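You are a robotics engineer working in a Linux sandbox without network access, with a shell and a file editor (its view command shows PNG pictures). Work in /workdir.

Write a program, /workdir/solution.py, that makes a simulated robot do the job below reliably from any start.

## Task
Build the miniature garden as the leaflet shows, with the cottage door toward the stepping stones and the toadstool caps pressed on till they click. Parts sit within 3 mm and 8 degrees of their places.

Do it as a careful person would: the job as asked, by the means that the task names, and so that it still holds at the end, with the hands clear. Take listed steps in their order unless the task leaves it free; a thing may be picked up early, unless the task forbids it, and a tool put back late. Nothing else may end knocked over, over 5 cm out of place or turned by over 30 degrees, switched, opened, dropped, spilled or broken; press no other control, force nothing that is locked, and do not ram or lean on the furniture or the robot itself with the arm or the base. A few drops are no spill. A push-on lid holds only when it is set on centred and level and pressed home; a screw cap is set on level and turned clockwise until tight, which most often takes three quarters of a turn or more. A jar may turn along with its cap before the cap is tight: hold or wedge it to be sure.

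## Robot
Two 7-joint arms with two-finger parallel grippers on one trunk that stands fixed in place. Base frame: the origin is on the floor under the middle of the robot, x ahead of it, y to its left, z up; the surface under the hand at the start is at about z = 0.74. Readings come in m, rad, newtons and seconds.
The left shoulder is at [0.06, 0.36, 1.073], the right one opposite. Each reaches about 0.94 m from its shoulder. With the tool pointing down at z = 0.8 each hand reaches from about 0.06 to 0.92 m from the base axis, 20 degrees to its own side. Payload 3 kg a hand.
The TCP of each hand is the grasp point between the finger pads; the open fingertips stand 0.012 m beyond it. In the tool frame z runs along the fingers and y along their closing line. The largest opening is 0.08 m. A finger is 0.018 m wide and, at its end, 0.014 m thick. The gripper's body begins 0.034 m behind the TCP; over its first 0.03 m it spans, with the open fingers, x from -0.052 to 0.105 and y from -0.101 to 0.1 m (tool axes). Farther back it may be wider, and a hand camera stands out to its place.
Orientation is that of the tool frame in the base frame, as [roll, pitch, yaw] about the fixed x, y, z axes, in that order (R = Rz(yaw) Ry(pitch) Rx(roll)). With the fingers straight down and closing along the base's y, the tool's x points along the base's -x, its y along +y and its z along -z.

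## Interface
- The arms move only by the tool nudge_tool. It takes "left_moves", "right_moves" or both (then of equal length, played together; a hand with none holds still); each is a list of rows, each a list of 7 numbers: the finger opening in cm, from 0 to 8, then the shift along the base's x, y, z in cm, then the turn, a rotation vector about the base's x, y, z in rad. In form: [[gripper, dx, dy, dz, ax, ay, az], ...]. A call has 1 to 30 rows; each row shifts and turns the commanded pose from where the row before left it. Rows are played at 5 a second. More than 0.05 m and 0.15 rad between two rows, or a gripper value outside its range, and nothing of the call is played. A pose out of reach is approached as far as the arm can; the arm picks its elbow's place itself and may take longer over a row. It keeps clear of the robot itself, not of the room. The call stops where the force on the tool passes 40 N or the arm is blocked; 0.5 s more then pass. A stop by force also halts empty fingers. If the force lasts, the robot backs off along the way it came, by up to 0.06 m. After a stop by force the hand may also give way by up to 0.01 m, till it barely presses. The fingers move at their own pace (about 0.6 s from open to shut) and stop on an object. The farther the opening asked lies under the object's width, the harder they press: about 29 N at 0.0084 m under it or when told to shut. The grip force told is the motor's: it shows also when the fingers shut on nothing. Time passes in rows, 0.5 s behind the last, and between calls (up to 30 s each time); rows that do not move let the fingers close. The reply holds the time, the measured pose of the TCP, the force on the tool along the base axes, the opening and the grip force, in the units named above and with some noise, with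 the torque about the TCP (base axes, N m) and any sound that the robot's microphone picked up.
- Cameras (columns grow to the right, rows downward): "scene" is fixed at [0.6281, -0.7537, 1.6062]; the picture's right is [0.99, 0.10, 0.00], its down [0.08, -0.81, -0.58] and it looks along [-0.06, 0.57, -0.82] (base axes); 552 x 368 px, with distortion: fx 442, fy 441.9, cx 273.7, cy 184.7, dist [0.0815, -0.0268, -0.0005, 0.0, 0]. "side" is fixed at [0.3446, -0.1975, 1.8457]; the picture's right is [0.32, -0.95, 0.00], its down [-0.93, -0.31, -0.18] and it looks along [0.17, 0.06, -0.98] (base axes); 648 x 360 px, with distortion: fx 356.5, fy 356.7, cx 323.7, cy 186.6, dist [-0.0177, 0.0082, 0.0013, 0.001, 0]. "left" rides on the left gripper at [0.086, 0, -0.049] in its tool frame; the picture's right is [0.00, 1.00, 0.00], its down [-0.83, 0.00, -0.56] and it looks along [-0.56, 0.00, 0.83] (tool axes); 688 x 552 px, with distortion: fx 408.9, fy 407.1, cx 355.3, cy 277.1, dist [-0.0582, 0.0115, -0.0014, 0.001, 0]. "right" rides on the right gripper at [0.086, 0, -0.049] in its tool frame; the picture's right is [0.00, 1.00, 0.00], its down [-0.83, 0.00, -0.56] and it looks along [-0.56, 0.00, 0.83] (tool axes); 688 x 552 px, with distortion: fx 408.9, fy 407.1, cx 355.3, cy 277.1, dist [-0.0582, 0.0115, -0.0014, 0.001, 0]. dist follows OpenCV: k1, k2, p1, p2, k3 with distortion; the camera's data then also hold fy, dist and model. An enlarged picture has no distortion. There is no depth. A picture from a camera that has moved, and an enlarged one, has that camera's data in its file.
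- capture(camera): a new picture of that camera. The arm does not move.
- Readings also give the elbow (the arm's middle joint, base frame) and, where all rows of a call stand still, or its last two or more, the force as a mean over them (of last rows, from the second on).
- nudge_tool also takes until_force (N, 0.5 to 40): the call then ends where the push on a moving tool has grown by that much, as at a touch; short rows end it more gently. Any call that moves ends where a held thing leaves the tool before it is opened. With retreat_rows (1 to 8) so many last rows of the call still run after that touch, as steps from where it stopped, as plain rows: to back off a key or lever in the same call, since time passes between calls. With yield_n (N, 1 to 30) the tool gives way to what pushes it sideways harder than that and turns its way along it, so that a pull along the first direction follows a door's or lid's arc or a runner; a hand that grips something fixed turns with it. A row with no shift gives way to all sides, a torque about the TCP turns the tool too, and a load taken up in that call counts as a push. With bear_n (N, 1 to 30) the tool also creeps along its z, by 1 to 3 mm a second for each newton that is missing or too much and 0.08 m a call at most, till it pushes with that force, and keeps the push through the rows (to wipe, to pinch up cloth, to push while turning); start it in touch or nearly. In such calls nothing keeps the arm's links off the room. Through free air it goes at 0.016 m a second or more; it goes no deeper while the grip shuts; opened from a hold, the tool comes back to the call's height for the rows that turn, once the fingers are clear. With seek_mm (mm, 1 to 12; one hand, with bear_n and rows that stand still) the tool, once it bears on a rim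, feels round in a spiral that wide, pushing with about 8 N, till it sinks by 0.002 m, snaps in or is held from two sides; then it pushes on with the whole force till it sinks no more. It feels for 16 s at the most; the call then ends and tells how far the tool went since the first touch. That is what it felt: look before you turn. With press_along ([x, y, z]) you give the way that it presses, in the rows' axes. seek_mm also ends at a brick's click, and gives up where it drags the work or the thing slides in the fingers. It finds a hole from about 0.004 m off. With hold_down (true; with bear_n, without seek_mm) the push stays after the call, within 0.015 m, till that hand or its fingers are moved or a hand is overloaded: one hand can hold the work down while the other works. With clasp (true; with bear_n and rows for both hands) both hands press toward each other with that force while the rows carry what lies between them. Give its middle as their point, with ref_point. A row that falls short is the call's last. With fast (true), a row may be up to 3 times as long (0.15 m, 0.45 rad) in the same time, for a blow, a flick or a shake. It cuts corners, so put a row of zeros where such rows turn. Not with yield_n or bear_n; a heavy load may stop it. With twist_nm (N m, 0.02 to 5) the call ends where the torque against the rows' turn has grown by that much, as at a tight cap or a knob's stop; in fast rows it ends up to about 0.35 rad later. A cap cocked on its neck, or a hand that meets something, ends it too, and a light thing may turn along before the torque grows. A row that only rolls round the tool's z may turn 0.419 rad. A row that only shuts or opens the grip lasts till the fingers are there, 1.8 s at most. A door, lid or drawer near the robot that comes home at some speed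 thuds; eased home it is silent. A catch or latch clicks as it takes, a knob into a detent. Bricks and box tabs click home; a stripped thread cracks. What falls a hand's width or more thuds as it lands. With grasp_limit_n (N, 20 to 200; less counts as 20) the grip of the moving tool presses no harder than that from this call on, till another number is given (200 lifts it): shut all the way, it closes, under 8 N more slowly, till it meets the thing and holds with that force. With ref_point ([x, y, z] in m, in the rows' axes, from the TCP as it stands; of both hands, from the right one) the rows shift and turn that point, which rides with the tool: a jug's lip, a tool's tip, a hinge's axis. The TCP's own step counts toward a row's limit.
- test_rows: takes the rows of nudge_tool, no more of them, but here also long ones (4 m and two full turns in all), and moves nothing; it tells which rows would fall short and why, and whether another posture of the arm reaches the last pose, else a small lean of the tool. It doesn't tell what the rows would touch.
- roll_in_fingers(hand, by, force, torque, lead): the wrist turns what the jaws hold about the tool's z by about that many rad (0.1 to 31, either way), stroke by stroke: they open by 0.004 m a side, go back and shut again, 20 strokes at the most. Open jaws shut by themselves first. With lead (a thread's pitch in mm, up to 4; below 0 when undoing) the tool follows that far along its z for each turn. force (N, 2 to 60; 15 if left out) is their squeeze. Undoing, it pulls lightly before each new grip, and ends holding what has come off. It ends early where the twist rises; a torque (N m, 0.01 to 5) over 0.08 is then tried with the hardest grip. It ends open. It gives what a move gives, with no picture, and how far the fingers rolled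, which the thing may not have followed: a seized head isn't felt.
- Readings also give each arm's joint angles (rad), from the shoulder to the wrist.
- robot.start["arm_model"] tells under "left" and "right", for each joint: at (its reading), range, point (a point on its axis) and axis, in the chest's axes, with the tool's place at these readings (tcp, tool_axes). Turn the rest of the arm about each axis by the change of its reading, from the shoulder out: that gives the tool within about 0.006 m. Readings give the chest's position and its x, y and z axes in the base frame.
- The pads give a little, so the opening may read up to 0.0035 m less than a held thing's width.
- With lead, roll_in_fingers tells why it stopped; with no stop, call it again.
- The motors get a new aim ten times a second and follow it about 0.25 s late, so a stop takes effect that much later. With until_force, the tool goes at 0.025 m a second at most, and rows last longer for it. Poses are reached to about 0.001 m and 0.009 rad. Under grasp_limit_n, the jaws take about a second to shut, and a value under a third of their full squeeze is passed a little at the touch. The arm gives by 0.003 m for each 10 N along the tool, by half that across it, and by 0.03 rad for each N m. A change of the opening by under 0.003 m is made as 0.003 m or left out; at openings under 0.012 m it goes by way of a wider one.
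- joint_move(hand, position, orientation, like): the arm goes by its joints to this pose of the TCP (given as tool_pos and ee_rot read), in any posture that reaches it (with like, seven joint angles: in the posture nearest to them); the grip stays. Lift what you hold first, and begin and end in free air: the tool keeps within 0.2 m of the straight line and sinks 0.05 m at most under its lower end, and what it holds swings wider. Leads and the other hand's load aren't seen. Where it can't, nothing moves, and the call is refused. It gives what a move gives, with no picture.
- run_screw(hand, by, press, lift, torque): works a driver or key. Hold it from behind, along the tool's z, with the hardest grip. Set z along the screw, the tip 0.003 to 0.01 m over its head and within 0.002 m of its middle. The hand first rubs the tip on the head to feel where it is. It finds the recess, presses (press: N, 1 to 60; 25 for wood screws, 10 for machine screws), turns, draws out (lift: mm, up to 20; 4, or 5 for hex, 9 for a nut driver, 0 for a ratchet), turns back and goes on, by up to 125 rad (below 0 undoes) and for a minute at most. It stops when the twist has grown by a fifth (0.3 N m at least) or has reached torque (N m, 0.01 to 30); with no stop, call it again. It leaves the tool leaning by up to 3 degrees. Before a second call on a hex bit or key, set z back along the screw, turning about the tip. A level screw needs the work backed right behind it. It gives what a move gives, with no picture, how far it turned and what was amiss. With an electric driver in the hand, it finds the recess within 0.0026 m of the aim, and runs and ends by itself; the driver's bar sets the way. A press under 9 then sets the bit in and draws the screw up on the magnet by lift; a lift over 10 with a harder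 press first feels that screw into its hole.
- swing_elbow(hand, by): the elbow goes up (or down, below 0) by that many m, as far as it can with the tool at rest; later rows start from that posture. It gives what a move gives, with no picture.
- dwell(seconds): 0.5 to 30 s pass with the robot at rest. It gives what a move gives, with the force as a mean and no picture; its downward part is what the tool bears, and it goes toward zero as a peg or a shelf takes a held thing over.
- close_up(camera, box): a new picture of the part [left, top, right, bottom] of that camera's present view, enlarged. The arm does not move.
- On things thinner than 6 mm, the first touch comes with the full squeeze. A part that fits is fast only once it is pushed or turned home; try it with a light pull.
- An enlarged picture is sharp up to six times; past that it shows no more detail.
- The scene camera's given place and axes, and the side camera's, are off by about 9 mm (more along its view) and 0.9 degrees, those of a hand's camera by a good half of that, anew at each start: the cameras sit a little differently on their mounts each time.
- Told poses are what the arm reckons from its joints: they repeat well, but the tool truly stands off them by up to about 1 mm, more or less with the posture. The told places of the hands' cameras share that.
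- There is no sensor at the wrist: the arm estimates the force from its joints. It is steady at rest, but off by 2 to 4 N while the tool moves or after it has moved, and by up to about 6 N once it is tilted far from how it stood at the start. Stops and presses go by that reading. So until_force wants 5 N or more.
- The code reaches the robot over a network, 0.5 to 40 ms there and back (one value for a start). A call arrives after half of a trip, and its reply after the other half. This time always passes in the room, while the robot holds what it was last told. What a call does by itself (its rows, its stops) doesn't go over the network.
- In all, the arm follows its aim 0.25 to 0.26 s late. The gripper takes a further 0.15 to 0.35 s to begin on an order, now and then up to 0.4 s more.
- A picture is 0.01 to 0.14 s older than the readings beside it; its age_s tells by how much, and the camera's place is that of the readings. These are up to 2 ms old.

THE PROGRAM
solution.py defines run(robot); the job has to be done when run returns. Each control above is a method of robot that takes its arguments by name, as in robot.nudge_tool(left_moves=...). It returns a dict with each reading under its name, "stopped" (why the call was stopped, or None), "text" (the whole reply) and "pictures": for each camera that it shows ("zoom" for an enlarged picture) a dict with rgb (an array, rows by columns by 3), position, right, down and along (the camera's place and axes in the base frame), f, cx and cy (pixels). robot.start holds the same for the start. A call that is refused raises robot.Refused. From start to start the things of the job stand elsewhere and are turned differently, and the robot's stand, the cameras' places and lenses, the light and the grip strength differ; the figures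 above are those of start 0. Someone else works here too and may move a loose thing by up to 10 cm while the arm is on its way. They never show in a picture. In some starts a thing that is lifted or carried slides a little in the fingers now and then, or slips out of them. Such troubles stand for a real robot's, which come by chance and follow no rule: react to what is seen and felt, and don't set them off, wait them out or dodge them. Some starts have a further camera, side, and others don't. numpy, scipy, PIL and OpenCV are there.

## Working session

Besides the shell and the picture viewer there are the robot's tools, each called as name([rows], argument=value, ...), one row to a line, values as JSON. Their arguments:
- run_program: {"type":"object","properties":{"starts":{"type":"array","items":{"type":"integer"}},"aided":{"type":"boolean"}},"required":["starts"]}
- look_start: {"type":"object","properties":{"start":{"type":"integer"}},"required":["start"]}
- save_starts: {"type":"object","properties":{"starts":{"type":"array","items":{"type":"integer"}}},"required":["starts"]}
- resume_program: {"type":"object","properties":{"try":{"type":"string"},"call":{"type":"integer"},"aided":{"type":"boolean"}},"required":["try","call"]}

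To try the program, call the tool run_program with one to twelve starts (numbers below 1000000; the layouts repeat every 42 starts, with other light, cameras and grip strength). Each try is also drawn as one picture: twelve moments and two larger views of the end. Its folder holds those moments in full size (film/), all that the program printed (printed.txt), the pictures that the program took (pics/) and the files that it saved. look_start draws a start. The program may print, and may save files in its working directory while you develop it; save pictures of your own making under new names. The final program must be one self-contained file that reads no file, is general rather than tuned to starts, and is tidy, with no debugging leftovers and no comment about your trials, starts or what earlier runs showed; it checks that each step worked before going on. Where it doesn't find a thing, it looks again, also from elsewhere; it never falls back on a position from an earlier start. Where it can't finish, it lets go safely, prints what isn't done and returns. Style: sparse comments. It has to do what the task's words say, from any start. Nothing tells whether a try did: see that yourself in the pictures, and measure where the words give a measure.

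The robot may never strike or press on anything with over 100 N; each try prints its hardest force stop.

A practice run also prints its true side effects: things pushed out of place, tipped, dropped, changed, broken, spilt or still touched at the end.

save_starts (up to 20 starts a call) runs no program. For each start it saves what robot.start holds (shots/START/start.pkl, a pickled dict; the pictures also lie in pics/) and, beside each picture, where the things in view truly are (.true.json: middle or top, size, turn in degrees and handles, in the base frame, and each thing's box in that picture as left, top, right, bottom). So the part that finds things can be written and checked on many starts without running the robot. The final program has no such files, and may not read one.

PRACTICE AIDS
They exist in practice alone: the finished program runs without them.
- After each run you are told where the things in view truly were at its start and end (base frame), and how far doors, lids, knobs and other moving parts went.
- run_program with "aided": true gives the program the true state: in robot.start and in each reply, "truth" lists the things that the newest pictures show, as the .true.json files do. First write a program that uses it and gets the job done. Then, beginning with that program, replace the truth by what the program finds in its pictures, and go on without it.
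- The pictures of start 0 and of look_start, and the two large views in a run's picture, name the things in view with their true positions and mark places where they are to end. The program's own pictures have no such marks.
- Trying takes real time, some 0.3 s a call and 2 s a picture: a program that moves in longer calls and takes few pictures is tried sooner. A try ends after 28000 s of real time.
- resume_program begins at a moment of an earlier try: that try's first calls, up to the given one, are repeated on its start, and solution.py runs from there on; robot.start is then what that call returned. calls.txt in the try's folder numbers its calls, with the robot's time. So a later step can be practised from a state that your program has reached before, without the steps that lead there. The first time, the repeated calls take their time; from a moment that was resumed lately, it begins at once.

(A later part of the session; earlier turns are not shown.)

```bash
cd /workdir; ls; wc -l src/*.py dev/*.py; ls runs | tail -30
```

```text
dev
pics
runs
shots
solution.py
src
start0
   140 src/a_geom.py
   173 src/b_kit.py
   234 src/c_view.py
   275 src/d_arm.py
   174 src/e_plan.py
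   233 src/f_find.py
   148 src/g_world.py
   465 src/h_job.py
    46 dev/ba0.py
    12 dev/build.py
     4 dev/ed.py
    27 dev/feas.py
    32 dev/lib0.py
    35 dev/meas.py
    15 dev/mk_sv.py
   211 dev/old_job.py
    82 dev/parts0.py
    23 dev/rec.py
    44 dev/replay.py
    70 dev/shim.py
    13 dev/sv.py
    12 dev/t1.py
    17 dev/t_body.py
    17 dev/t_c15.py
    14 dev/t_cal.py
    28 dev/t_col.py
    22 dev/t_det.py
    20 dev/t_det2.py
     9 dev/t_det3.py
    19 dev/t_hard.py
    28 dev/t_hard2.py
    12 dev/t_hard3.py
    22 dev/t_hard4.py
    17 dev/t_load.py
    17 dev/t_r14.py
    11 dev/t_weak.py
    31 dev/util.py
    11 dev/x_survey.py
  2763 total
009_start2
009_start3
009_start4
009_start5
010_start0
010_start1
010_start10
010_start11
010_start2
010_start3
010_start4
010_start5
010_start6
010_start7
010_start8
010_start9
011_start13
011_start2
012_start0
012_start1
012_start12
012_start14
012_start15
012_start16
012_start17
012_start18
012_start3
012_start5
012_start6
012_start7
```

```bash
cd /workdir; cat src/a_geom.py src/b_kit.py src/c_view.py
```

```text
"""Builds the miniature garden. All lengths are in mm; poses are 4 x 4 matrices in the robot's base frame."""
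import contextlib
import itertools

import cv2
import numpy as np
from scipy.ndimage import binary_erosion, binary_opening, label, maximum_filter1d
from scipy.spatial import ConvexHull, cKDTree
from scipy.spatial.transform import Rotation

rad, deg, norm = np.radians, np.degrees, np.linalg.norm
UP = np.array([0.0, 0.0, 1.0])


# ---------------------------------------------------------------- geometry

def turn(vector):
    return Rotation.from_rotvec(np.array(vector, float)).as_matrix()


def turn_of(matrix):
    return Rotation.from_matrix(matrix[:3, :3]).as_rotvec()


def pose(place=(0, 0, 0), rot=None, yaw=0.0):
    T = np.eye(4)
    T[:3, :3] = turn(UP * yaw) if rot is None else rot
    T[:3, 3] = place
    return T


def inv(T):
    return pose(-T[:3, :3].T @ T[:3, 3], T[:3, :3].T)


def carry(T, points):
    return np.asarray(points, float) @ T[:3, :3].T + T[:3, 3]


def shifted(T, by):
    return pose(T[:3, 3] + by, T[:3, :3])


def twisted(T, twist, about):
    R = turn(twist[3:])
    return pose(about + R @ (T[:3, 3] - about) + twist[:3], R @ T[:3, :3])


def yaw_of(T):
    return np.arctan2(T[1, 0] - T[0, 1], T[0, 0] + T[1, 1])


def tilt_of(T):
    return np.arccos(np.clip(T[2, 2], -1, 1))


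def wrap(angle, period=2 * np.pi):
    return (angle + period / 2) % period - period / 2


def unit(v):
    return v / np.maximum(norm(v, axis=-1, keepdims=True), 1e-12)


class Solid:
    """A convex body of one material."""

    def __init__(self, points, material):
        self.points, self.material = np.array(points, float), material
        hull = ConvexHull(self.points)
        eq = hull.equations
        self.planes = eq[np.unique(eq.round(4), axis=0, return_index=True)[1]]
        a, k = np.nonzero(hull.neighbors > np.arange(len(eq))[:, None])
        b = hull.neighbors[a, k]
        ends = np.c_[hull.simplices[a, (k + 1) % 3], hull.simplices[a, (k + 2) % 3]]
        bent = (eq[a, :3] * eq[b, :3]).sum(1) < 0.99999
        self.ends, self.sides = ends[bent], np.stack([eq[a[bent]], eq[b[bent]]], 1)


class Shape:
    """A rigid thing made of convex solids."""

    def __init__(self, solids):
        self.solids = solids
        self.points = np.vstack([s.points for s in solids])
        self.low, self.high = self.points.min(0), self.points.max(0)
        self.middle = (self.low + self.high) / 2
        self.radius = norm(self.points - self.middle, axis=1).max()
        self.planes = np.vstack([s.planes for s in solids])
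        self.first = np.cumsum([0] + [len(s.planes) for s in solids[:-1]])
        offsets = np.cumsum([0] + [len(s.points) for s in solids[:-1]])
        self.ends = np.vstack([s.ends + o for s, o in zip(solids, offsets)])
        self.sides = np.vstack([s.sides for s in solids])
        self.materials = np.array([s.material for s in solids])

    def cast(self, origin, rays):
        """Depth, solid and normal where unit rays first meet the shape."""
        depth, solid, normal = np.full(len(rays), np.inf), np.full(len(rays), -1), np.zeros((len(rays), 3))
        near = np.nonzero(norm(np.cross(rays, self.middle - origin), axis=1) < self.radius)[0]
        if len(near):
            slope = rays[near] @ self.planes[:, :3].T
            t = -(self.planes[:, :3] @ origin + self.planes[:, 3]) / np.where(abs(slope) < 1e-9, 1e-9, slope)
            entry = np.where(slope < -1e-9, t, -np.inf)
            enter = np.maximum.reduceat(entry, self.first, axis=1)
            leave = np.minimum.reduceat(np.where(slope < -1e-9, np.inf, t), self.first, axis=1)
            enter[(enter > leave) | (enter < 0)] = np.inf
            depth[near] = enter.min(1)
            met = np.isfinite(depth[near])
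            solid[near[met]] = enter[met].argmin(1)
            normal[near[met]] = self.planes[(entry[met] == depth[near[met], None]).argmax(1), :3]
        return depth, solid, normal

    def distance(self, points):
        """A lower bound of the points' distances from the shape, negative inside."""
        return np.maximum.reduceat(points @ self.planes[:, :3].T + self.planes[:, 3], self.first, axis=1).min(1)


def box(xs, ys, zs, material):
    return Solid(list(itertools.product(xs, ys, zs)), material)


def pm(half, middle=0.0):
    return middle - half, middle + half


def ring(r, z, n=32, phase=0.0):
    a = phase + np.arange(n) * 2 * np.pi / n
    return np.c_[r * np.cos(a), r * np.sin(a), np.full(n, z)]


def lathe(profile, material, n=32, phase=0.0):
    return Solid(np.vstack([ring(r, z, n, phase) for r, z in profile]), material)


def square(profile, material):
    return lathe([(w / np.sqrt(2), z) for w, z in profile], material, 4, np.pi / 4)


def prism(outline, span, axis, material):
    return Solid([np.insert(np.array(p, float), axis, s) for p in outline for s in span], material)


# ---------------------------------------------------------------- the kit

LAWN, FLOOR = 17.0, 10.0
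HOLES = [(-94, 45), (-92, -15), (58, 22), (104, -20)]
SLOTS = [(-20, 40, 49, 41), (35, -40, 67, 27), (-88, -66, 57, 13), (92, 66, 57, 13)]
STONES = [(-20, 8), (-26, -8), (-22, -24), (-12, -39)]
BUSHES = [(22, 68, 12), (-41, -69, 12), (108, -64, 15)]


def scalloped(profile, material):
    rings = [(ring(out, z, 12), ring(dent, z, 12, np.pi / 12), z) for out, dent, z in profile]
    return [Solid([p for out, dent, z in rings for p in (out[k], dent[k], dent[k - 1], (0, 0, z))], material)
            for k in range(12)]


def cottage_solids():
    arch = [(-10 + 7 * np.cos(a), 31.3 + 4.5 * np.sin(a)) for a in np.linspace(0, np.pi, 7)]
    solids = [box(pm(24), pm(20), (1, 12), "grey"), box(pm(23), pm(19), (0, 1), "grey"),
              prism([(-17, 12), (-3, 12)] + arch, (-20.6, -20), 1, "door"),
              box(pm(6, 11), (-20.5, -20), (26, 38.5), "yellow")]
    for s in (-1, 1):
        solids += [box(pm(23.95), (s * 19.95, s * 16.4), (12, 51.7), "cream"),
                   box((s * 23.95, s * 20.4), pm(19.95), (12, 51.7), "cream"),
                   box((s * 24, s * 24.5), pm(6), (26, 38.5), "yellow")]
    return solids


def roof_solids():
    gable = [(-25, 7.1), (25, 7.1), (-25, 11), (25, 11), (0, 30.9)]
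    solids = [box(pm(20), pm(16), (0, 7.1), "tile")]
    for s in (-1, 1):
        solids += [prism(gable, (s * 5.75, s * 26.95), 0, "tile"),
                   prism([(s * 25, 7.1), (s * 25, 11), (s * 5.75, 7.1), (s * 5.75, 26.3)], pm(5.75), 0, "tile")]
    return solids


def bridge_solids():
    def rail(x):
        return 33.5 - 6.5 * (x / 27) ** 2

    def deck(x):
        return 20.4 - 9.4 * (x / 33) ** 2

    planks, rails = np.linspace(-33, 33, 10), np.linspace(-28.3, 28.3, 7)
    solids = [box(pm(33), pm(13), (1, 7.5), "blue"), box(pm(32), pm(12), (0, 1), "blue")]
    solids += [prism([(x, deck(x) - d) for x in ends for d in (0, 2.6)], pm(13), 1, "plank")
               for ends in zip(planks, planks[1:])]
    for y in pm(11.5):
        solids += [box(pm(1.45, x), pm(1.45, y), (deck(x) - 1, rail(x)), "rail") for x in (-26, -9, 9, 26)]
        solids += [Solid([(x, y + u, rail(x) + v) for x in ends for u, v, _ in ring(1.55, 0, 10)], "rail")
                   for ends in zip(rails, rails[1:])]
    return solids


def fence_solids():
    solids = [box(pm(28), pm(6), (1, 7.5), "grass"), box(pm(27), pm(5), (0, 1), "grass")]
    solids += [prism([(x - 3, 7.5), (x + 3, 7.5), (x - 3, 33.5), (x + 3, 33.5), (x, 37.4)], pm(1.9), 1, "white")
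               for x in (np.arange(6) - 2.5) * 9.6]
    return solids + [box(pm(24), pm(0.9), pm(1.5, z), "white") for z in (15, 28)]


class Kind:
    """A kind of part.

    period: the turn after which it looks the same (0: round); keyed: whether its turn matters in the garden.
    entry: how far it sinks from first touch to its seat.
    grips: (directions of the closing line in degrees, width, height of the pads, least height of the fingertips,
    shifts across, penalty).
    """

    def __init__(self, name, solids, period, keyed, entry, grips):
        self.name, self.shape, self.keyed, self.entry, self.grips = name, Shape(solids), keyed, entry, grips
        self.period = rad(period)
        self.cloud = skin(self.shape, 4.0)
        self.span = norm(self.shape.points[:, :2], axis=1).max()
        cells = np.mgrid[tuple(slice(a + 0.7, b, 1.5) for a, b in zip(self.shape.low, self.shape.high))].reshape(3, -1).T
        self.weight = cells[self.shape.distance(cells) < 0].mean(0)
        self.tipping = np.arctan2(self.shape.points[self.shape.points[:, 2] < 0.1, 1].max(), self.weight[2])

    def edges(self, eye):
        return outline(self.shape, eye, 0.8)

    def bounds(self, margin):
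        return np.c_[self.shape.low - margin, self.shape.high + margin]

    def play(self, T, slack):
        """How far a loose part at T may be off in each of its six freedoms, if it is slack mm off along the table."""
        swing = min(slack / self.span, 0.15)
        if tilt_of(T) < 0.01:
            return slack, slack, 0.3, 1e-4, 1e-4, swing if self.period else 1e-4
        return slack, slack, 0.7, 0.03, 0.03, swing

    def turns(self):
        """The turns about its axis with which it may be set in."""
        return np.arange(0, 6.28, self.period if self.keyed else rad(10))

    def rests(self):
        """The poses other than upright in which it can lie on a level floor, its middle over the origin."""
        planes, found = Solid(self.shape.points, "").planes, {}
        for plane in sorted(planes, key=lambda p: -p[:3] @ self.weight - p[3]):
            foot = self.weight - plane[:3] * (plane[:3] @ self.weight + plane[3])
            side = np.arctan2(plane[1], plane[0]) % self.period if self.keyed and abs(plane[2]) < 0.95 else 0
            key = round(np.arccos(-plane[2]) / 0.5), round(side / 0.8) % max(round(self.period / 0.8), 1)
            if key[0] and key not in found and (planes[:, :3] @ foot + planes[:, 3]).max() < 0.05:
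                R = Rotation.align_vectors([-UP], [plane[:3]])[0].as_matrix()
                found[key] = pose((*(-R @ self.shape.middle)[:2], -plane[3]), R)
        return list(found.values())


def skin(shape, spacing):
    """Points spread over the convex hull of a shape."""
    points = [shape.points[ConvexHull(shape.points).vertices]]
    for a, b, c in shape.points[ConvexHull(shape.points).simplices]:
        n = int(max(norm(b - a), norm(c - a), norm(c - b)) / spacing * 2) + 1
        u, v = np.nonzero(np.add.outer(np.arange(n + 1), np.arange(n + 1)) <= n)
        points.append(a + np.outer(u, b - a) / n + np.outer(v, c - a) / n)
    points = np.vstack(points)
    return points[np.unique((points / spacing).round(), axis=0, return_index=True)[1]]


ANY, SQUARE, ACROSS, ALONG = range(0, 360, 10), range(0, 360, 90), (90, 270), (0, 180)
TRUNK = Kind("fir trunk", [lathe([(7, 0), (8, 1), (8, 8), (7.5, 30)], "bark"),
                           lathe([(4, 30), (4, 66), (2.5, 68)], "bark")],
             0, False, 7.5, [(ANY, 8, 41, 32, (0,), 0)])
COTTAGE = Kind("cottage", cottage_solids(), 360, True, 7.5,
               [(ACROSS, 40, 30, 9, (0,), 0), (ALONG, 48, 30, 9, (0,), 0.3),
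                (ACROSS, 40, 41, 9, (0,), 1.5), (ALONG, 48, 43, 9, (0,), 1.5)])
TIER = Kind("lower fir tier", scalloped([(26.9, 25.1, 0), (26.9, 25.1, 8.8), (12, 12, 23.8)], "darkfir")
            + [lathe([(4.5, 23), (4.5, 23.82)], "black")],
            30, False, 38, [(range(15, 360, 30), 52, 10.5, 2, (0,), 0)])
ROOF = Kind("cottage roof", roof_solids(), 180, True, 7,
            [(ALONG, 54, 13, 3, (0,), 0), (ALONG, 54, 19, 3, (0,), 1.5), (ACROSS, 50, 11.5, 3, (0,), 3)])
TOP = Kind("fir top", scalloped([(19.65, 18.5, 0), (19.65, 18.6, 8.3), (10.4, 10.2, 20)], "fir")
           + [lathe([(10.4, 20), (0.1, 41.8)], "fir", 24)],
           30, False, 14, [(range(15, 360, 30), 38, 10.5, 2, (0,), 0)])
CHIMNEY = Kind("chimney", [square([(8.6, 0), (10.6, 1), (10.6, 29.1)], "grey"),
                           square([(14, 29.1), (14, 37.7)], "stone"), lathe([(3.8, 37), (3.8, 37.8)], "black")],
               90, True, 16, [(SQUARE, 14, 28, 19, (0,), 0)])
LAMP = Kind("lamp post", [lathe([(7, 0), (8, 1), (8, 9), (3, 14)], "black"), lathe([(3, 14), (3, 44.5)], "black"),
                          square([(12.6, 44.5), (12.6, 58)], "yellow"), square([(14.9, 58), (2.8, 66)], "black")],
            90, True, 7.5, [(SQUARE, 13, 46, 30, (0,), 0)])
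BRIDGE = Kind("footbridge", bridge_solids(), 180, True, 7.5,
              [(ACROSS, 26, 21, 10, (0,), 0), (ACROSS, 26, 26.5, 10, (0,), 1), (ALONG, 66, 9, 0, (0,), 10)])
FENCE = Kind("picket fence", fence_solids(), 180, True, 7.5,
             [(ACROSS, 4, 19, 10, (0, -19, 19), 0), (ACROSS, 4, 26, 10, (0, -19, 19), 1.5), (ALONG, 54, 20, 10, (0,), 8),
              (ALONG, 56, 8, -0.5, (0,), 10)])
STEM = Kind("toadstool stem", [lathe([(7, 0), (8, 1), (8, 9)], "cream"), lathe([(8, 9), (8.5, 14.3), (6, 28)], "cream"),
                               lathe([(3, 28), (3, 33), (1.8, 34.8)], "cream")],
            0, False, 7.5, [(ANY, 17, 18.5, 9.5, (0,), 0)])
CAP = Kind("toadstool cap", [lathe([(16, 0), (16, 8.8), (14.2, 12), (11.1, 15.3), (6, 17.6), (0.5, 18.5)], "red")],
           0, False, 7, [(ANY, 32, 10.5, 2, (0,), 0)])

# The leaflet's order: kind, seat in the base's frame, and the earlier step that it rests on.
STEPS = [(TRUNK, (-94, 45, FLOOR), None), (COTTAGE, (-20, 40, FLOOR), None),
         (TIER, (-94, 45, 40), 0), (ROOF, (-20, 40, 55), 1),
         (TOP, (-94, 45, 64), 0), (CHIMNEY, (-20, 40, 70), 3),
         (LAMP, (104, -20, FLOOR), None), (BRIDGE, (35, -40, FLOOR), None),
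         (FENCE, (-88, -66, FLOOR), None), (FENCE, (92, 66, FLOOR), None),
         (STEM, (-92, -15, FLOOR), None), (STEM, (58, 22, FLOOR), None),
         (CAP, (-92, -15, 38), 10), (CAP, (58, 22, 38), 11)]
KINDS = list(dict.fromkeys(kind for kind, _, _ in STEPS))

SLAB = Shape([box(pm(130), pm(85), (0, LAWN), "grass")])
SHRUBS = Shape([Solid(np.vstack([ring(r + 1, LAWN, 10), ring(r, LAWN + 7, 10), ring(r / 2, LAWN + 11, 10)]) + (x, y, 0),
                      "grass") for x, y, r in BUSHES])
BASE_CLOUD = np.vstack([ring(r * k, LAWN + h, 10) + (x, y, 0) for x, y, r in BUSHES for k, h in ((1, 1), (0.5, 6))])

# The leaflet's frame: on the table under the middle of its front edge, x pointing behind it.
BOARD = Shape([prism([(0, 5), (4, 2.5), (148.5, 262.2), (152.5, 259.7)], pm(210), 1, "white")])
STAND = Shape([box((2, 200), pm(210), (0, 4), "white"), prism([(4, 4), (200, 4), (120, 205)], pm(8), 1, "white")])
LEAFLET_CLOUD = np.vstack([skin(Shape([s]), 8.0) for s in BOARD.solids + STAND.solids])


# ---------------------------------------------------------------- pictures

class View:
    """A picture without distortion, with the pose of its camera."""

    def __init__(self, picture, mount=np.eye(4), offset=0):
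        self.rgb, self.f = np.ascontiguousarray(picture["rgb"]), float(picture["f"])
        self.centre = np.array([picture["cx"], picture["cy"]], float)
        self.size = np.array(self.rgb.shape[1::-1])
        self.valid = np.ones(self.rgb.shape[:2], bool)
        if picture.get("dist") is not None:
            lens = [np.array([[self.f, 0, self.centre[0]], [0, fy, self.centre[1]], [0, 0, 1]])
                    for fy in (picture.get("fy", self.f), self.f)]
            u, v = cv2.initUndistortRectifyMap(lens[0], np.array(picture["dist"], float), None, lens[1],
                                               tuple(map(int, self.size)), cv2.CV_32FC1)
            self.rgb = cv2.remap(self.rgb, u, v, cv2.INTER_CUBIC, borderMode=cv2.BORDER_REPLICATE)
            self.valid = (u > 0) & (v > 0) & (u < self.size[0] - 1) & (v < self.size[1] - 1)
        axes = np.array([picture["right"], picture["down"], picture["along"]], float).T
        self.told = pose(np.array(picture["position"]) * 1000 + offset, Rotation.from_matrix(axes).as_matrix())
        self.T = self.told @ mount
        self.blockers = []

    @property
    def eye(self):
        return self.T[:3, 3]

    def project(self, points):
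        p = carry(inv(self.T), points)
        return p[..., :2] / np.maximum(p[..., 2:], 1.0) * self.f + self.centre

    def rays(self, pixels):
        p = (np.asarray(pixels, float) - self.centre) / self.f
        return unit(np.concatenate([p, np.ones_like(p[..., :1])], -1) @ self.T[:3, :3].T)

    def on_level(self, pixels, z):
        d = self.rays(pixels)
        return self.eye + d * (z - self.eye[2]) / np.minimum(d[..., 2:], -1e-3)

    def inside(self, pixels, margin=2):
        return ((pixels > margin) & (pixels < self.size - 1 - margin)).all(-1)

    def sample(self, image, pixels, border=cv2.BORDER_REPLICATE):
        q = pixels.astype(np.float32)
        return cv2.remap(image, q[..., 0], q[..., 1], cv2.INTER_LINEAR, borderMode=border)

    def pixels(self):
        return np.stack(np.meshgrid(*map(np.arange, self.size)), -1)

    def covered(self, things, grow):
        """A mask of the pixels that show the things, grown by so many pixels."""
        rays = self.rays(self.pixels()[1::3, 1::3])
        mask = np.zeros(rays.shape[:2], np.uint8)
        for shape, T in things:
            depth = shape.cast(carry(inv(T), self.eye), rays.reshape(-1, 3) @ T[:3, :3])[0]
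            mask |= np.isfinite(depth).reshape(mask.shape)
        mask = cv2.resize(mask, tuple(map(int, self.size)), interpolation=cv2.INTER_NEAREST)
        return cv2.dilate(mask, np.ones((2 * grow + 1,) * 2)) > 0

    def unhidden(self, points, others=()):
        rays, far = unit(points - self.eye), norm(points - self.eye, axis=1)
        seen = np.ones(len(points), bool)
        for shape, T in [*self.blockers, *others]:
            seen &= shape.cast(carry(inv(T), self.eye), rays @ T[:3, :3])[0] > far - 0.5
        return seen


def along_edges(a, b, spacing):
    """Evenly spread points on the segments a-b: their segments and fractions."""
    length = norm(b - a, axis=1)
    total = np.cumsum(length)
    at = np.arange(spacing / 2, total[-1], spacing)
    k = np.searchsorted(total, at)
    return k, 1 - (total[k] - at) / length[k]


def outline(shape, eye, spacing):
    """Points and tangents of the edges of a shape that show from the eye."""
    front = shape.sides[..., :3] @ eye + shape.sides[..., 3] > 0
    sharp = (shape.sides[:, 0, :3] * shape.sides[:, 1, :3]).sum(1) < 0.75
    ends = shape.ends[(front[:, 0] != front[:, 1]) | (front.all(1) & sharp)]
    k, part = along_edges(shape.points[ends[:, 0]], shape.points[ends[:, 1]], spacing)
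    a, b = shape.points[ends[k, 0]], shape.points[ends[k, 1]]
    points, tangents = a + (b - a) * part[:, None], unit(b - a)
    across = np.cross(unit(points - eye), tangents)
    far = norm(points - eye, axis=1)
    (d0, s0, n0), (d1, s1, n1) = [shape.cast(eye, unit(points + e * unit(across) - eye)) for e in (0.1, -0.1)]
    d0, d1 = np.minimum(d0 - far, 1e3), np.minimum(d1 - far, 1e3)
    differ = (shape.materials[s0] != shape.materials[s1]) | ((n0 * n1).sum(1) < 0.75) | (abs(d0 - d1) > 5)
    keep = differ & (abs(np.minimum(d0, d1)) < 5) & (norm(across, axis=1) > 0.3)
    return points[keep], tangents[keep], None


def lawn_edges(filled=()):
    """The edges of the lawn, running with the grass on their left, as a function like outline."""
    def rectangle(x, y, a, b):
        return np.array([(-a, -b, 0), (-a, b, 0), (a, b, 0), (a, -b, 0)]) / 2 + (x, y, LAWN)

    loops = [rectangle(0, 0, 260, 170)[::-1]]
    loops += [ring(8.5, LAWN)[::-1] + (*hole, 0) for hole in HOLES if hole not in filled]
    loops += [rectangle(*slot) for slot in SLOTS if slot[:2] not in filled]
    a, b = np.vstack(loops), np.vstack([np.roll(loop, -1, 0) for loop in loops])
    k, part = along_edges(a, b, 2.0)
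    points, tangents = a[k] + (b - a)[k] * part[:, None], unit(b - a)[k]
    return lambda eye: (points, tangents, np.array([-0.2, -1, 0]))


class Edges:
    """How strongly a picture changes across the edges of a model, at a range of offsets from them."""
    STEPS = 20

    def __init__(self, view, T, edges, reach, others=()):
        local, tangents, colour = edges(carry(inv(T), view.eye))
        points, tangents = carry(T, local), tangents @ T[:3, :3].T
        pixels = view.project(points)
        way = unit(view.project(points + 0.1 * tangents) - pixels)
        self.scale = view.f / np.median(carry(inv(view.T), points)[:, 2])
        self.step = max(reach * self.scale / self.STEPS, 0.35)
        self.offsets = np.arange(-self.STEPS, self.STEPS + 1) * self.step
        keep = view.inside(pixels, 3) & view.unhidden(points, others)
        self.view, self.local, self.pixels, way = view, local[keep], pixels[keep], way[keep]
        self.normals = np.c_[-way[:, 1], way[:, 0]]
        self.strength, self.grain = np.zeros((len(way), len(self.offsets))), 1.0
        if not keep.any():
            return
        image = cv2.GaussianBlur(view.rgb.astype(np.float32), (0, 0), max(0.6, 0.7 * self.step))
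        grid = self.pixels[:, None] + self.offsets[:, None] * self.normals[:, None]
        slide = max(1.0, 0.3 * self.scale) * way[:, None]
        profile = sum(view.sample(image, grid + s * slide) for s in (-1, 0, 1)) / 3
        change = np.gradient(profile, axis=1) * max(1.0, 1.0 / self.step)
        change *= 120 / (40 + profile.mean((1, 2), keepdims=True))
        self.strength = norm(change, axis=2) if colour is None else np.maximum(change @ colour, 0)
        self.grain = max(np.percentile(norm(change, axis=2), 30), 1.0)

    def trust(self, strength):
        return 1 - 1 / (1 + (strength / (3 * self.grain)) ** 2)

    def matches(self, reach):
        """For each point the offset of the best edge within reach, and its weight."""
        s, reach = self.strength, max(reach * self.scale, 1.5)
        peak = np.zeros_like(s)
        peak[:, 1:-1] = s[:, 1:-1] * ((s[:, 1:-1] >= s[:, :-2]) & (s[:, 1:-1] > s[:, 2:]))
        k = (np.sqrt(peak) * np.exp(-(self.offsets / reach) ** 2) * (abs(self.offsets) <= reach)).argmax(1)
        rows, k = np.arange(len(s)), np.clip(k, 1, s.shape[1] - 2)
        a, b, c = s[rows, k - 1], s[rows, k], s[rows, k + 1]
        offset = self.offsets[k] + self.step * np.clip(0.5 * (a - c) / np.minimum(a - 2 * b + c, -1e-6), -0.5, 0.5)
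        weight = self.trust(peak[rows, k]) * (abs(offset) <= reach)
        return offset, weight

    def jacobian(self, T, about):
        """Pixels across each edge per unit of twist of the model."""
        points = carry(T, self.local)
        p = carry(inv(self.view.T), points)
        g = np.c_[self.normals, -(self.normals * p[:, :2]).sum(1) / p[:, 2]] * self.view.f / p[:, 2:]
        g = g @ self.view.T[:3, :3].T
        return np.c_[g, np.cross(points - about, g)]


def robust_step(J, miss, weight, soft, stiffness, strain):
    """The least-squares step that pays little heed to outliers, held back by springs that are already strained."""
    step = np.zeros(J.shape[1])
    for _ in range(5):
        w = weight / soft ** 2 / (1 + ((miss - J @ step) / soft) ** 2) / 8
        step = np.linalg.solve(J.T @ (J * w[:, None]) + np.diag(stiffness), J.T @ (w * miss) - stiffness * strain)
    return step


def fit(views, edges, T, about, radius, spread, axes=np.eye(3), others=()):
    """Refines a pose on the edges in the views; returns it with the share of the edges that were found.

    spread: how far off it may be, along and about the given axes through the point about.
    """
    basis = np.kron(np.eye(2), axes) * spread
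    size = np.multiply(spread, [1, 1, 1, radius, radius, radius])

    def scan(u, span):
        now, grid = twisted(T, basis @ u, about), np.zeros((11 ** 3, 6))
        grid[:, np.argsort(-size)[:3]] = list(itertools.product(np.linspace(-span, span, 11), repeat=3))
        score, count = np.zeros(len(grid)), 1
        for view in views:
            found = Edges(view, now, edges, 1.4 * span * size.max(), others)
            some = np.arange(0, len(found.local), len(found.local) // 250 + 1)
            at = np.rint(grid @ (found.jacobian(now, about)[some] @ basis).T / found.step).astype(int) + Edges.STEPS
            wide = maximum_filter1d(found.trust(found.strength[some]), 3)
            wide[:, [0, -1]] = 0
            score, count = score + wide[np.arange(len(some)), np.clip(at, 0, 2 * Edges.STEPS)].sum(1), count + len(some)
        return u + grid[np.argsort(0.005 * ((grid + u) ** 2).sum(1) - score / count)]

    def polish(u):
        for reach in (1.2, 0.8, 0.5):
            now = twisted(T, basis @ u, about)
            found = [Edges(view, now, edges, reach * 1.2, others) for view in views]
            miss, weight = np.hstack([f.matches(reach) for f in found])
            scale = np.concatenate([np.full(len(f.local), f.scale) for f in found])
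            J = np.vstack([f.jacobian(now, about) for f in found]) @ basis
            step = robust_step(J, miss, weight, np.maximum(0.4, scale * reach / 4), np.ones(6), u)
            u = u + step
        near = abs(miss - J @ step) < np.maximum(0.9, 0.3 * scale)
        return (weight * near).sum() / (len(miss) + 5) - 0.004 * u @ u, (np.sqrt(weight) * near).sum() / (len(miss) + 5), u

    guesses, ranked = [np.zeros(6)], scan(np.zeros(6), 2.5)
    for _ in range(2):
        guesses.append(scan(ranked[0], 0.8)[0] if size.max() > 1.5 else ranked[0])
        ranked = ranked[norm(ranked - ranked[0], axis=1) > 1.6]
    _, share, u = max(map(polish, guesses), key=lambda result: result[0])
    return twisted(T, basis @ u, about), share


def calibrate(views, seen, base, mount):
    """Finds how a hand's camera sits on its mount, together with the base's pose, from views of the empty base.

    seen: where the base appears to be in each view.
    """
    edges, moved = lawn_edges(), np.zeros(10)
    stiffness = 1 / np.array([50, 50, 10, 1, 5, 5, 12, 0.012, 0.012, 0.012]) ** 2
    found = [Edges(view, T, edges, 2.4, [(SHRUBS, T)]) for view, T in zip(views, seen)]
    for reach, soft in ((2, 10), (2, 3), (2, 1.5), (2, 1), (1.2, 0.6), (0.8, 0.4), (0.8, 0.4)):
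        if soft <= 1:
            found = [Edges(view, base, edges, 1.2 * reach, [(SHRUBS, base)]) for view in views]
        rows = []
        for view, f in zip(views, found):
            miss, weight = f.matches(reach)
            miss += ((f.pixels - view.project(carry(base, f.local))) * f.normals).sum(1)
            camera = -f.jacobian(base, view.eye) @ np.kron(np.eye(2), view.T[:3, :3])
            rows.append(np.c_[f.jacobian(base, base[:3, 3])[:, [0, 1, 2, 5]], camera, miss, weight])
        rows = np.vstack(rows)
        step = robust_step(rows[:, :10], rows[:, 10], rows[:, 11], soft, stiffness, moved)
        moved += step
        base = twisted(base, np.r_[step[:3], 0, 0, step[3]], base[:3, 3])
        mount = mount @ pose(step[4:7], turn(step[7:]))
        for view in views:
            view.T = view.told @ mount
    return base, mount, np.average(abs(rows[:, 10] - rows[:, :10] @ step) < 0.8, weights=rows[:, 11] + 0.1)
```

```bash
cd /workdir; cat src/d_arm.py
```

```text
# ---------------------------------------------------------------- arms

DOWN = np.diag([-1.0, 1.0, -1.0])
LENS = pose((86.3, 0, -48.5), np.array([[0, 1, 0], [-0.8273, 0, -0.5618], [-0.5618, 0, 0.8273]]).T)
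LENS[:3, :3] = Rotation.from_matrix(LENS[:3, :3]).as_matrix()
PAD_AHEAD = 3.6
# Boxes in the right tool's frame (x, y, z ranges); a finger's y counts outward from its pad's face.
FINGER = np.array([[pm(9), (0, 14), (-5, 12)], [pm(10), (8, 21), (-14, -5)], [pm(10.5), (13, 26.5), (-34, -14)]])
BODY = np.array([[pm(21), pm(103), (-60, -34)], [pm(27), pm(105), (-128, -60)], [(-53, -20), pm(18), (-81, -43)],
                 [(78, 112), pm(14), (-81, -46)], [(20, 85), pm(7), (-98, -66)],
                 [pm(46), pm(33), (-260, -90)], [pm(33), pm(46), (-260, -90)], [pm(30), (-92, 0), (-158, -110)]])


def hand_rot(yaw, pitch=0.0, roll=0.0):
    """Fingers down, turned by yaw; pitch swings them about their closing line, toward the camera's side if above 0."""
    return turn(UP * yaw) @ turn((roll, 0, 0)) @ turn((0, pitch, 0)) @ DOWN


def corners(boxes):
    return np.array([p for b in boxes for p in itertools.product(*b)], float)


def box_distance(points, boxes):
    best = np.full(points[0].shape, np.inf, np.float32)
    for b in np.asarray(boxes, np.float32):
        squared = sum(np.maximum(abs(p - (lo + hi) / 2) - (hi - lo) / 2, 0) ** 2 for p, (lo, hi) in zip(points, b))
        np.minimum(best, squared, out=best)
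    return np.sqrt(best)


def hand_distance(points, opening, boxes):
    """The least distance of points in the tool's frame from the fingers and the boxes."""
    x, y, z = points.T.astype(np.float32)
    return min(box_distance((x, y, z), boxes).min(), box_distance((x, abs(y) - np.float32(opening / 2), z), FINGER).min())


def fingertips(tools, opening):
    """The corners of both fingertips, for each tool pose."""
    tools = np.array(tools)
    tips = corners([[pm(8), (0, 14), (-5, 12)]]) + np.multiply.outer(np.broadcast_to(opening, len(tools)), [[0, 0.5, 0]])
    return np.hstack([tips, tips * (1, -1, 1)]) @ tools[:, :3, :3].transpose(0, 2, 1) + tools[:, None, :3, 3]


def fingers_shape(opening, swell=0.0):
    half, solids = opening / 2, []
    for s in (-1, 1):
        solids += [box(pm(9 + swell), (s * (half - swell), s * (half + 14.5 + swell)), (-5.5 - swell, 12.3 + swell), "black"),
                   prism([(s * (half + y), z) for y, z in ((7 - swell, -4), (15 + swell, -4), (19 - swell, -23),
                                                           (27 + swell, -23))], pm(10.5 + swell), 0, "white"),
                   box(pm(10.5 + swell), (s * (half + 13 - swell), s * (half + 27 + swell)), (-36, -22), "white")]
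    return Shape(solids)


class Chain:
    """The kinematics of one arm, for many poses at once."""

    def __init__(self, model, chest):
        self.rest, self.limits = np.array(model["at"]), np.array(model["range"])
        self.points = carry(chest, np.array(model["point"]) * 1000)
        self.axes = unit(np.array(model["axis"])) @ chest[:3, :3].T
        axes = Rotation.from_matrix(np.array(model["tool_axes"]).T).as_matrix()
        self.tool = chest @ pose(np.array(model["tcp"]) * 1000, axes)
        self.shoulder, self.sense = self.points[0], np.sign(self.axes[0, 2])
        self.body = np.sort(BODY * [[1], [self.sense], [1]])

    def forward(self, q):
        R, t = np.tile(np.eye(3), (len(q), 1, 1)), np.zeros((len(q), 3))
        points, axes = [], []
        for point, axis, angle in zip(self.points, self.axes, (q - self.rest).T):
            points.append(R @ point + t)
            axes.append(R @ axis)
            R = R @ turn(np.outer(angle, axis))
            t = points[-1] - R @ point
        return R @ self.tool[:3, :3], R @ self.tool[:3, 3] + t, np.stack(points, 1), np.stack(axes, 1)

    def split(self, tools):
        """Bearing from the shoulder, lean of the tool, and its turn as the last joint would have to make it."""
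        wrist = tools[:, :3, 3] - 210 * tools[:, :3, 2] - self.shoulder
        bearing = np.arctan2(wrist[:, 1], wrist[:, 0])
        z = tools[:, :3, 2]
        lean = unit(np.cross(-UP, z)) * np.arccos(np.clip(-z[:, 2:], -1, 1))
        x = np.einsum("nji,nj->ni", turn(lean), tools[:, :3, 0])
        middle = bearing - self.sense * self.limits[6].mean()
        return bearing, lean, middle + wrap(np.arctan2(-x[:, 1], -x[:, 0]) - middle)

    def solve(self, tools):
        """Joint angles with the elbow up, and how far they stay from the arm's limits (below 0: out of reach)."""
        bearing, _, yaw = self.split(tools)
        q = np.tile([0, 0.4, 0, 1.8, 0, 0.9, 0], (len(tools), 1))
        q[:, 0], q[:, 6] = self.sense * bearing, self.sense * (bearing - yaw)
        ease = np.array([1, 1, 0.15, 1, 1, 1, 1])
        for _ in range(25):
            R, p, points, axes = self.forward(q)
            miss = np.c_[(tools[:, :3, 3] - p) / 300, Rotation.from_matrix(tools[:, :3, :3] @ R.transpose(0, 2, 1)).as_rotvec()]
            J = np.concatenate([np.cross(axes, p[:, None] - points) / 300, axes], 2) * ease[:, None]
            step = ease * (J @ np.linalg.solve(J.transpose(0, 2, 1) @ J + 1e-3 * np.eye(6), miss[..., None]))[..., 0]
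            q += step / np.maximum(1, abs(step).max(1, keepdims=True) / 0.4)
            q[:, 3] = np.maximum(q[:, 3], 0.5)
        slack = np.minimum(q - self.limits[:, 0], self.limits[:, 1] - q).min(1) - 0.08
        slack = np.minimum(slack, q[:, 3] - 0.58)
        return q, np.where(norm(miss, axis=1) < 0.004, slack, -1)

    def balls(self, q):
        """Centres of the balls, 55 mm in radius, that cover the wrist and the forearm."""
        _, _, points, axes = self.forward(q)
        wrist, elbow, side = points[:, 5], points[:, 3], axes[:, 5]
        along = [wrist + (elbow - wrist) * k for k in (0, 0.2, 0.4)]
        return np.stack([*(p + s * side for p in along for s in (0, 65 * self.sense)), elbow, (wrist + elbow) / 2], 1)

    def between(self, a, b, spacing, angle):
        """Poses from a (left out) to b, turning the way round that the last joint allows."""
        _, lean, yaw = self.split(np.array([a, b]))
        swing = abs(yaw[1] - yaw[0]) + norm(lean[1] - lean[0])
        n = int(max(norm(b[:3, 3] - a[:3, 3]) / spacing, swing / angle)) + 1
        return [pose(a[:3, 3] + k * (b[:3, 3] - a[:3, 3]),
                     turn(lean[0] + k * (lean[1] - lean[0])) @ hand_rot(yaw[0] + k * (yaw[1] - yaw[0])))
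                for k in np.arange(1, n + 1) / n]


class Mishap(Exception):
    """Something is not as planned; the step is begun again. where: a place that needs a fresh look."""

    def __init__(self, what, where=None):
        super().__init__(what)
        self.where = where


class Arm:
    """One arm with its hand and camera.

    aim is the commanded pose, tool the measured one, trail the way by which it came from free air; held is the pose
    of the part in the tool's frame; offset takes what the arm tells into the frame that both arms share.
    """

    def __init__(self, robot, side):
        start = robot.start
        chest = pose(np.array(start["chest position"]) * 1000, np.array(start["chest axes"]).T)
        self.robot, self.side, self.sign = robot, side, 1 if side == "left" else -1
        self.chain = Chain(start["arm_model"][side], chest)
        self.rest = pose((600, 560 * self.sign, 1100), hand_rot(0))
        self.mount, self.offset, self.bias, self.grip = np.eye(4), np.zeros(3), np.zeros(3), 80.0
        self.part, self.grasp, self.held, self.attitude, self.heard = None, None, None, None, ""
        self.read(start)
        self.aim, self.trail = self.tool, []

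    def read(self, reply):
        rot = Rotation.from_euler("xyz", reply[self.side + "_ee_rot"]).as_matrix()
        self.tool = pose(np.array(reply[self.side + "_tool_pos"]) * 1000 + self.bias, rot)
        self.opening = reply[self.side + "_opening"] * 1000
        self.force = np.array(reply[self.side + "_ft_force"])
        self.joints = np.array(reply[self.side + "_joint angles"])
        self.elbow = np.array(reply[self.side + "_elbow"]) * 1000
        self.heard += str(reply.get("heard", ""))

    def bearing(self, place):
        return np.arctan2(*(place - self.chain.shoulder)[1::-1])

    def rebias(self, by):
        self.bias, self.tool, self.aim = self.bias + by, shifted(self.tool, by), shifted(self.aim, by)

    def play(self, poses, grip=None, **options):
        """Moves through the poses, one row each; returns why it was stopped, or None."""
        self.grip = self.grip if grip is None else grip
        for first in range(0, len(poses), 30):
            way = [self.aim, *poses[first:first + 30]]
            rows = [[self.grip / 10, *(b[:3, 3] - a[:3, 3]) / 10, *turn_of(b @ inv(a))] for a, b in zip(way, way[1:])]
            reply = self.robot.nudge_tool(**{self.side + "_moves": np.array(rows).tolist()}, **options)
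            self.read(reply)
            self.aim = way[-1]
            if reply["stopped"] or norm(self.aim[:3, 3] - self.tool[:3, 3]) > 14:
                note("stopped", reply["stopped"], self.force, self.opening)
                self.aim = self.tool
                return reply["stopped"] or "fell short"
        return None

    def settle(self):
        """Takes part of what is left between aim and tool in free air as drift of the aim."""
        gap = np.r_[self.tool[:3, 3] - self.aim[:3, 3], turn_of(self.tool @ inv(self.aim))]
        self.aim = twisted(self.aim, gap * (0.3 if norm(gap[:3]) < 2 else 1), self.aim[:3, 3])

    def raise_elbow(self):
        """Brings the arm back toward the posture for which its way is planned."""
        q, _ = self.chain.solve(self.tool[None])
        if norm(self.chain.forward(q)[2][0, 3] - self.elbow) > 70:
            note("swing", self.joints, q[0])
            self.read(self.robot.swing_elbow(hand=self.side, by=0.2))
            self.aim = self.tool
            self.play([self.aim] * 2)

    def line(self, *goals, step=12, grip=None, **options):
        poses, last = [], self.aim
        for goal in goals:
            poses += [last] * bool(poses) + self.chain.between(last, goal, step, 0.06)
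            last = goal
        return self.play(poses + [last] * (not options), grip, **options)

    def glide(self, *goals, **options):
        stopped = self.line(*goals, **options)
        if stopped:
            raise Mishap(f"the {self.side} arm was stopped: {stopped}", self.tool[:3, 3])
        self.settle()

    def enter(self, goal, grip=None):
        """Goes on into a narrow place."""
        self.glide(goal, step=12 if grip else 5, grip=grip, **({} if grip else {"until_force": 10}))
        self.trail.append(goal)

    def bear(self, goal, force, step=2):
        """Goes toward the goal till the hand pushes with the force."""
        stopped = self.line(goal, step=step, until_force=force)
        if self.part is not None and (self.opening < 1.5 or "left the tool" in str(stopped)):
            raise Mishap(f"the {self.part.kind.name} left the hand")

    def set_grip(self, grip):
        return self.play([self.aim] * 5, grip)

    def load(self):
        """The box in the tool's frame that the held part fills."""
        if self.part is None:
            return None
        points = carry(self.held, self.part.kind.cloud)
        return np.c_[points.min(0), points.max(0)]

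    def look(self, points=None):
        """A picture from the hand's camera, enlarged round the points if there are any."""
        if points is None:
            picture = self.robot.capture(camera=self.side)["pictures"][self.side]
        else:
            lens = View(self.robot.start["pictures"][self.side])
            lens.T = self.tool @ LENS @ self.mount
            pixels = np.clip(lens.project(points), 0, lens.size)
            half = lens.size / 2 * np.clip((np.ptp(pixels, axis=0) / lens.size).max() * 1.1, 0.17, 1)
            middle = np.clip((pixels.min(0) + pixels.max(0)) / 2, half, lens.size - half)
            frame = np.r_[middle - half, middle + half].astype(int).tolist()
            picture = self.robot.close_up(camera=self.side, box=frame)["pictures"]["zoom"]
        view = View(picture, self.mount, self.offset)
        view.tool = view.told @ inv(LENS)
        view.blockers = [(fingers_shape(max(self.opening, 0), 1.0 if self.mount[:3, 3].any() else 5.0), view.tool)]
        if self.part is not None:
            view.blockers.append((self.part.kind.shape, view.tool @ self.held))
        if norm(view.tool[:3, 3] - self.tool[:3, 3]) < 2:
            self.rebias(view.tool[:3, 3] - self.tool[:3, 3])
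        return view

    def find_load(self):
        """Sees how the part sits between the fingers, where it may have slid and swung; returns whether it was found."""
        kind, now = self.part.kind, self.tool @ self.held
        around = carry(now, corners([kind.bounds(4)]))
        view = self.look(around)
        share, held = self.fit_load(view, [(0, 0)], 1)
        if share < 0.86:
            view = self.look(np.vstack([carry(now, corners([kind.bounds(12)])), around - UP * 28]))
            guesses = itertools.product((0, 8, 16, 24), (0, -0.25, 0.25, -0.5, 0.5, -0.8, 0.8))
            near, far = self.fit_load(view, [(0, 0)], 1), self.fit_load(view, guesses, 2)
            share, held = far if far[0] > near[0] + 0.03 else near
        T = view.tool @ held
        note("held", held[:3, 3] - self.held[:3, 3], deg(turn_of(held @ inv(self.held))), "tilt", deg(tilt_of(T)), share, views=[view], part=(kind, T))
        if share > 0.65:
            self.held = held
        return share > 0.65

    def fit_load(self, view, guesses, slack):
        """The best fit, as share and pose in the tool's frame, from guesses of how far the part slid and swung."""
        kind, pads, results = self.part.kind, carry(view.tool, (0, 0, PAD_AHEAD)), []
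        spread = np.array([1.5 * slack, 0.5, slack, 0.01, 0.04 * slack, 0.015])
        del view.blockers[1:]
        for slide, swing in guesses:
            T = twisted(shifted(view.tool @ self.held, -UP * slide), np.r_[0, 0, 0, view.tool[:3, 1] * swing], pads)
            T, share = fit([view], kind.edges, T, pads, kind.shape.radius, spread, view.tool[:3, :3])
            results.append((share, inv(view.tool) @ T))
            if share > 0.92:
                break
        return max(results, key=lambda result: result[0])
```

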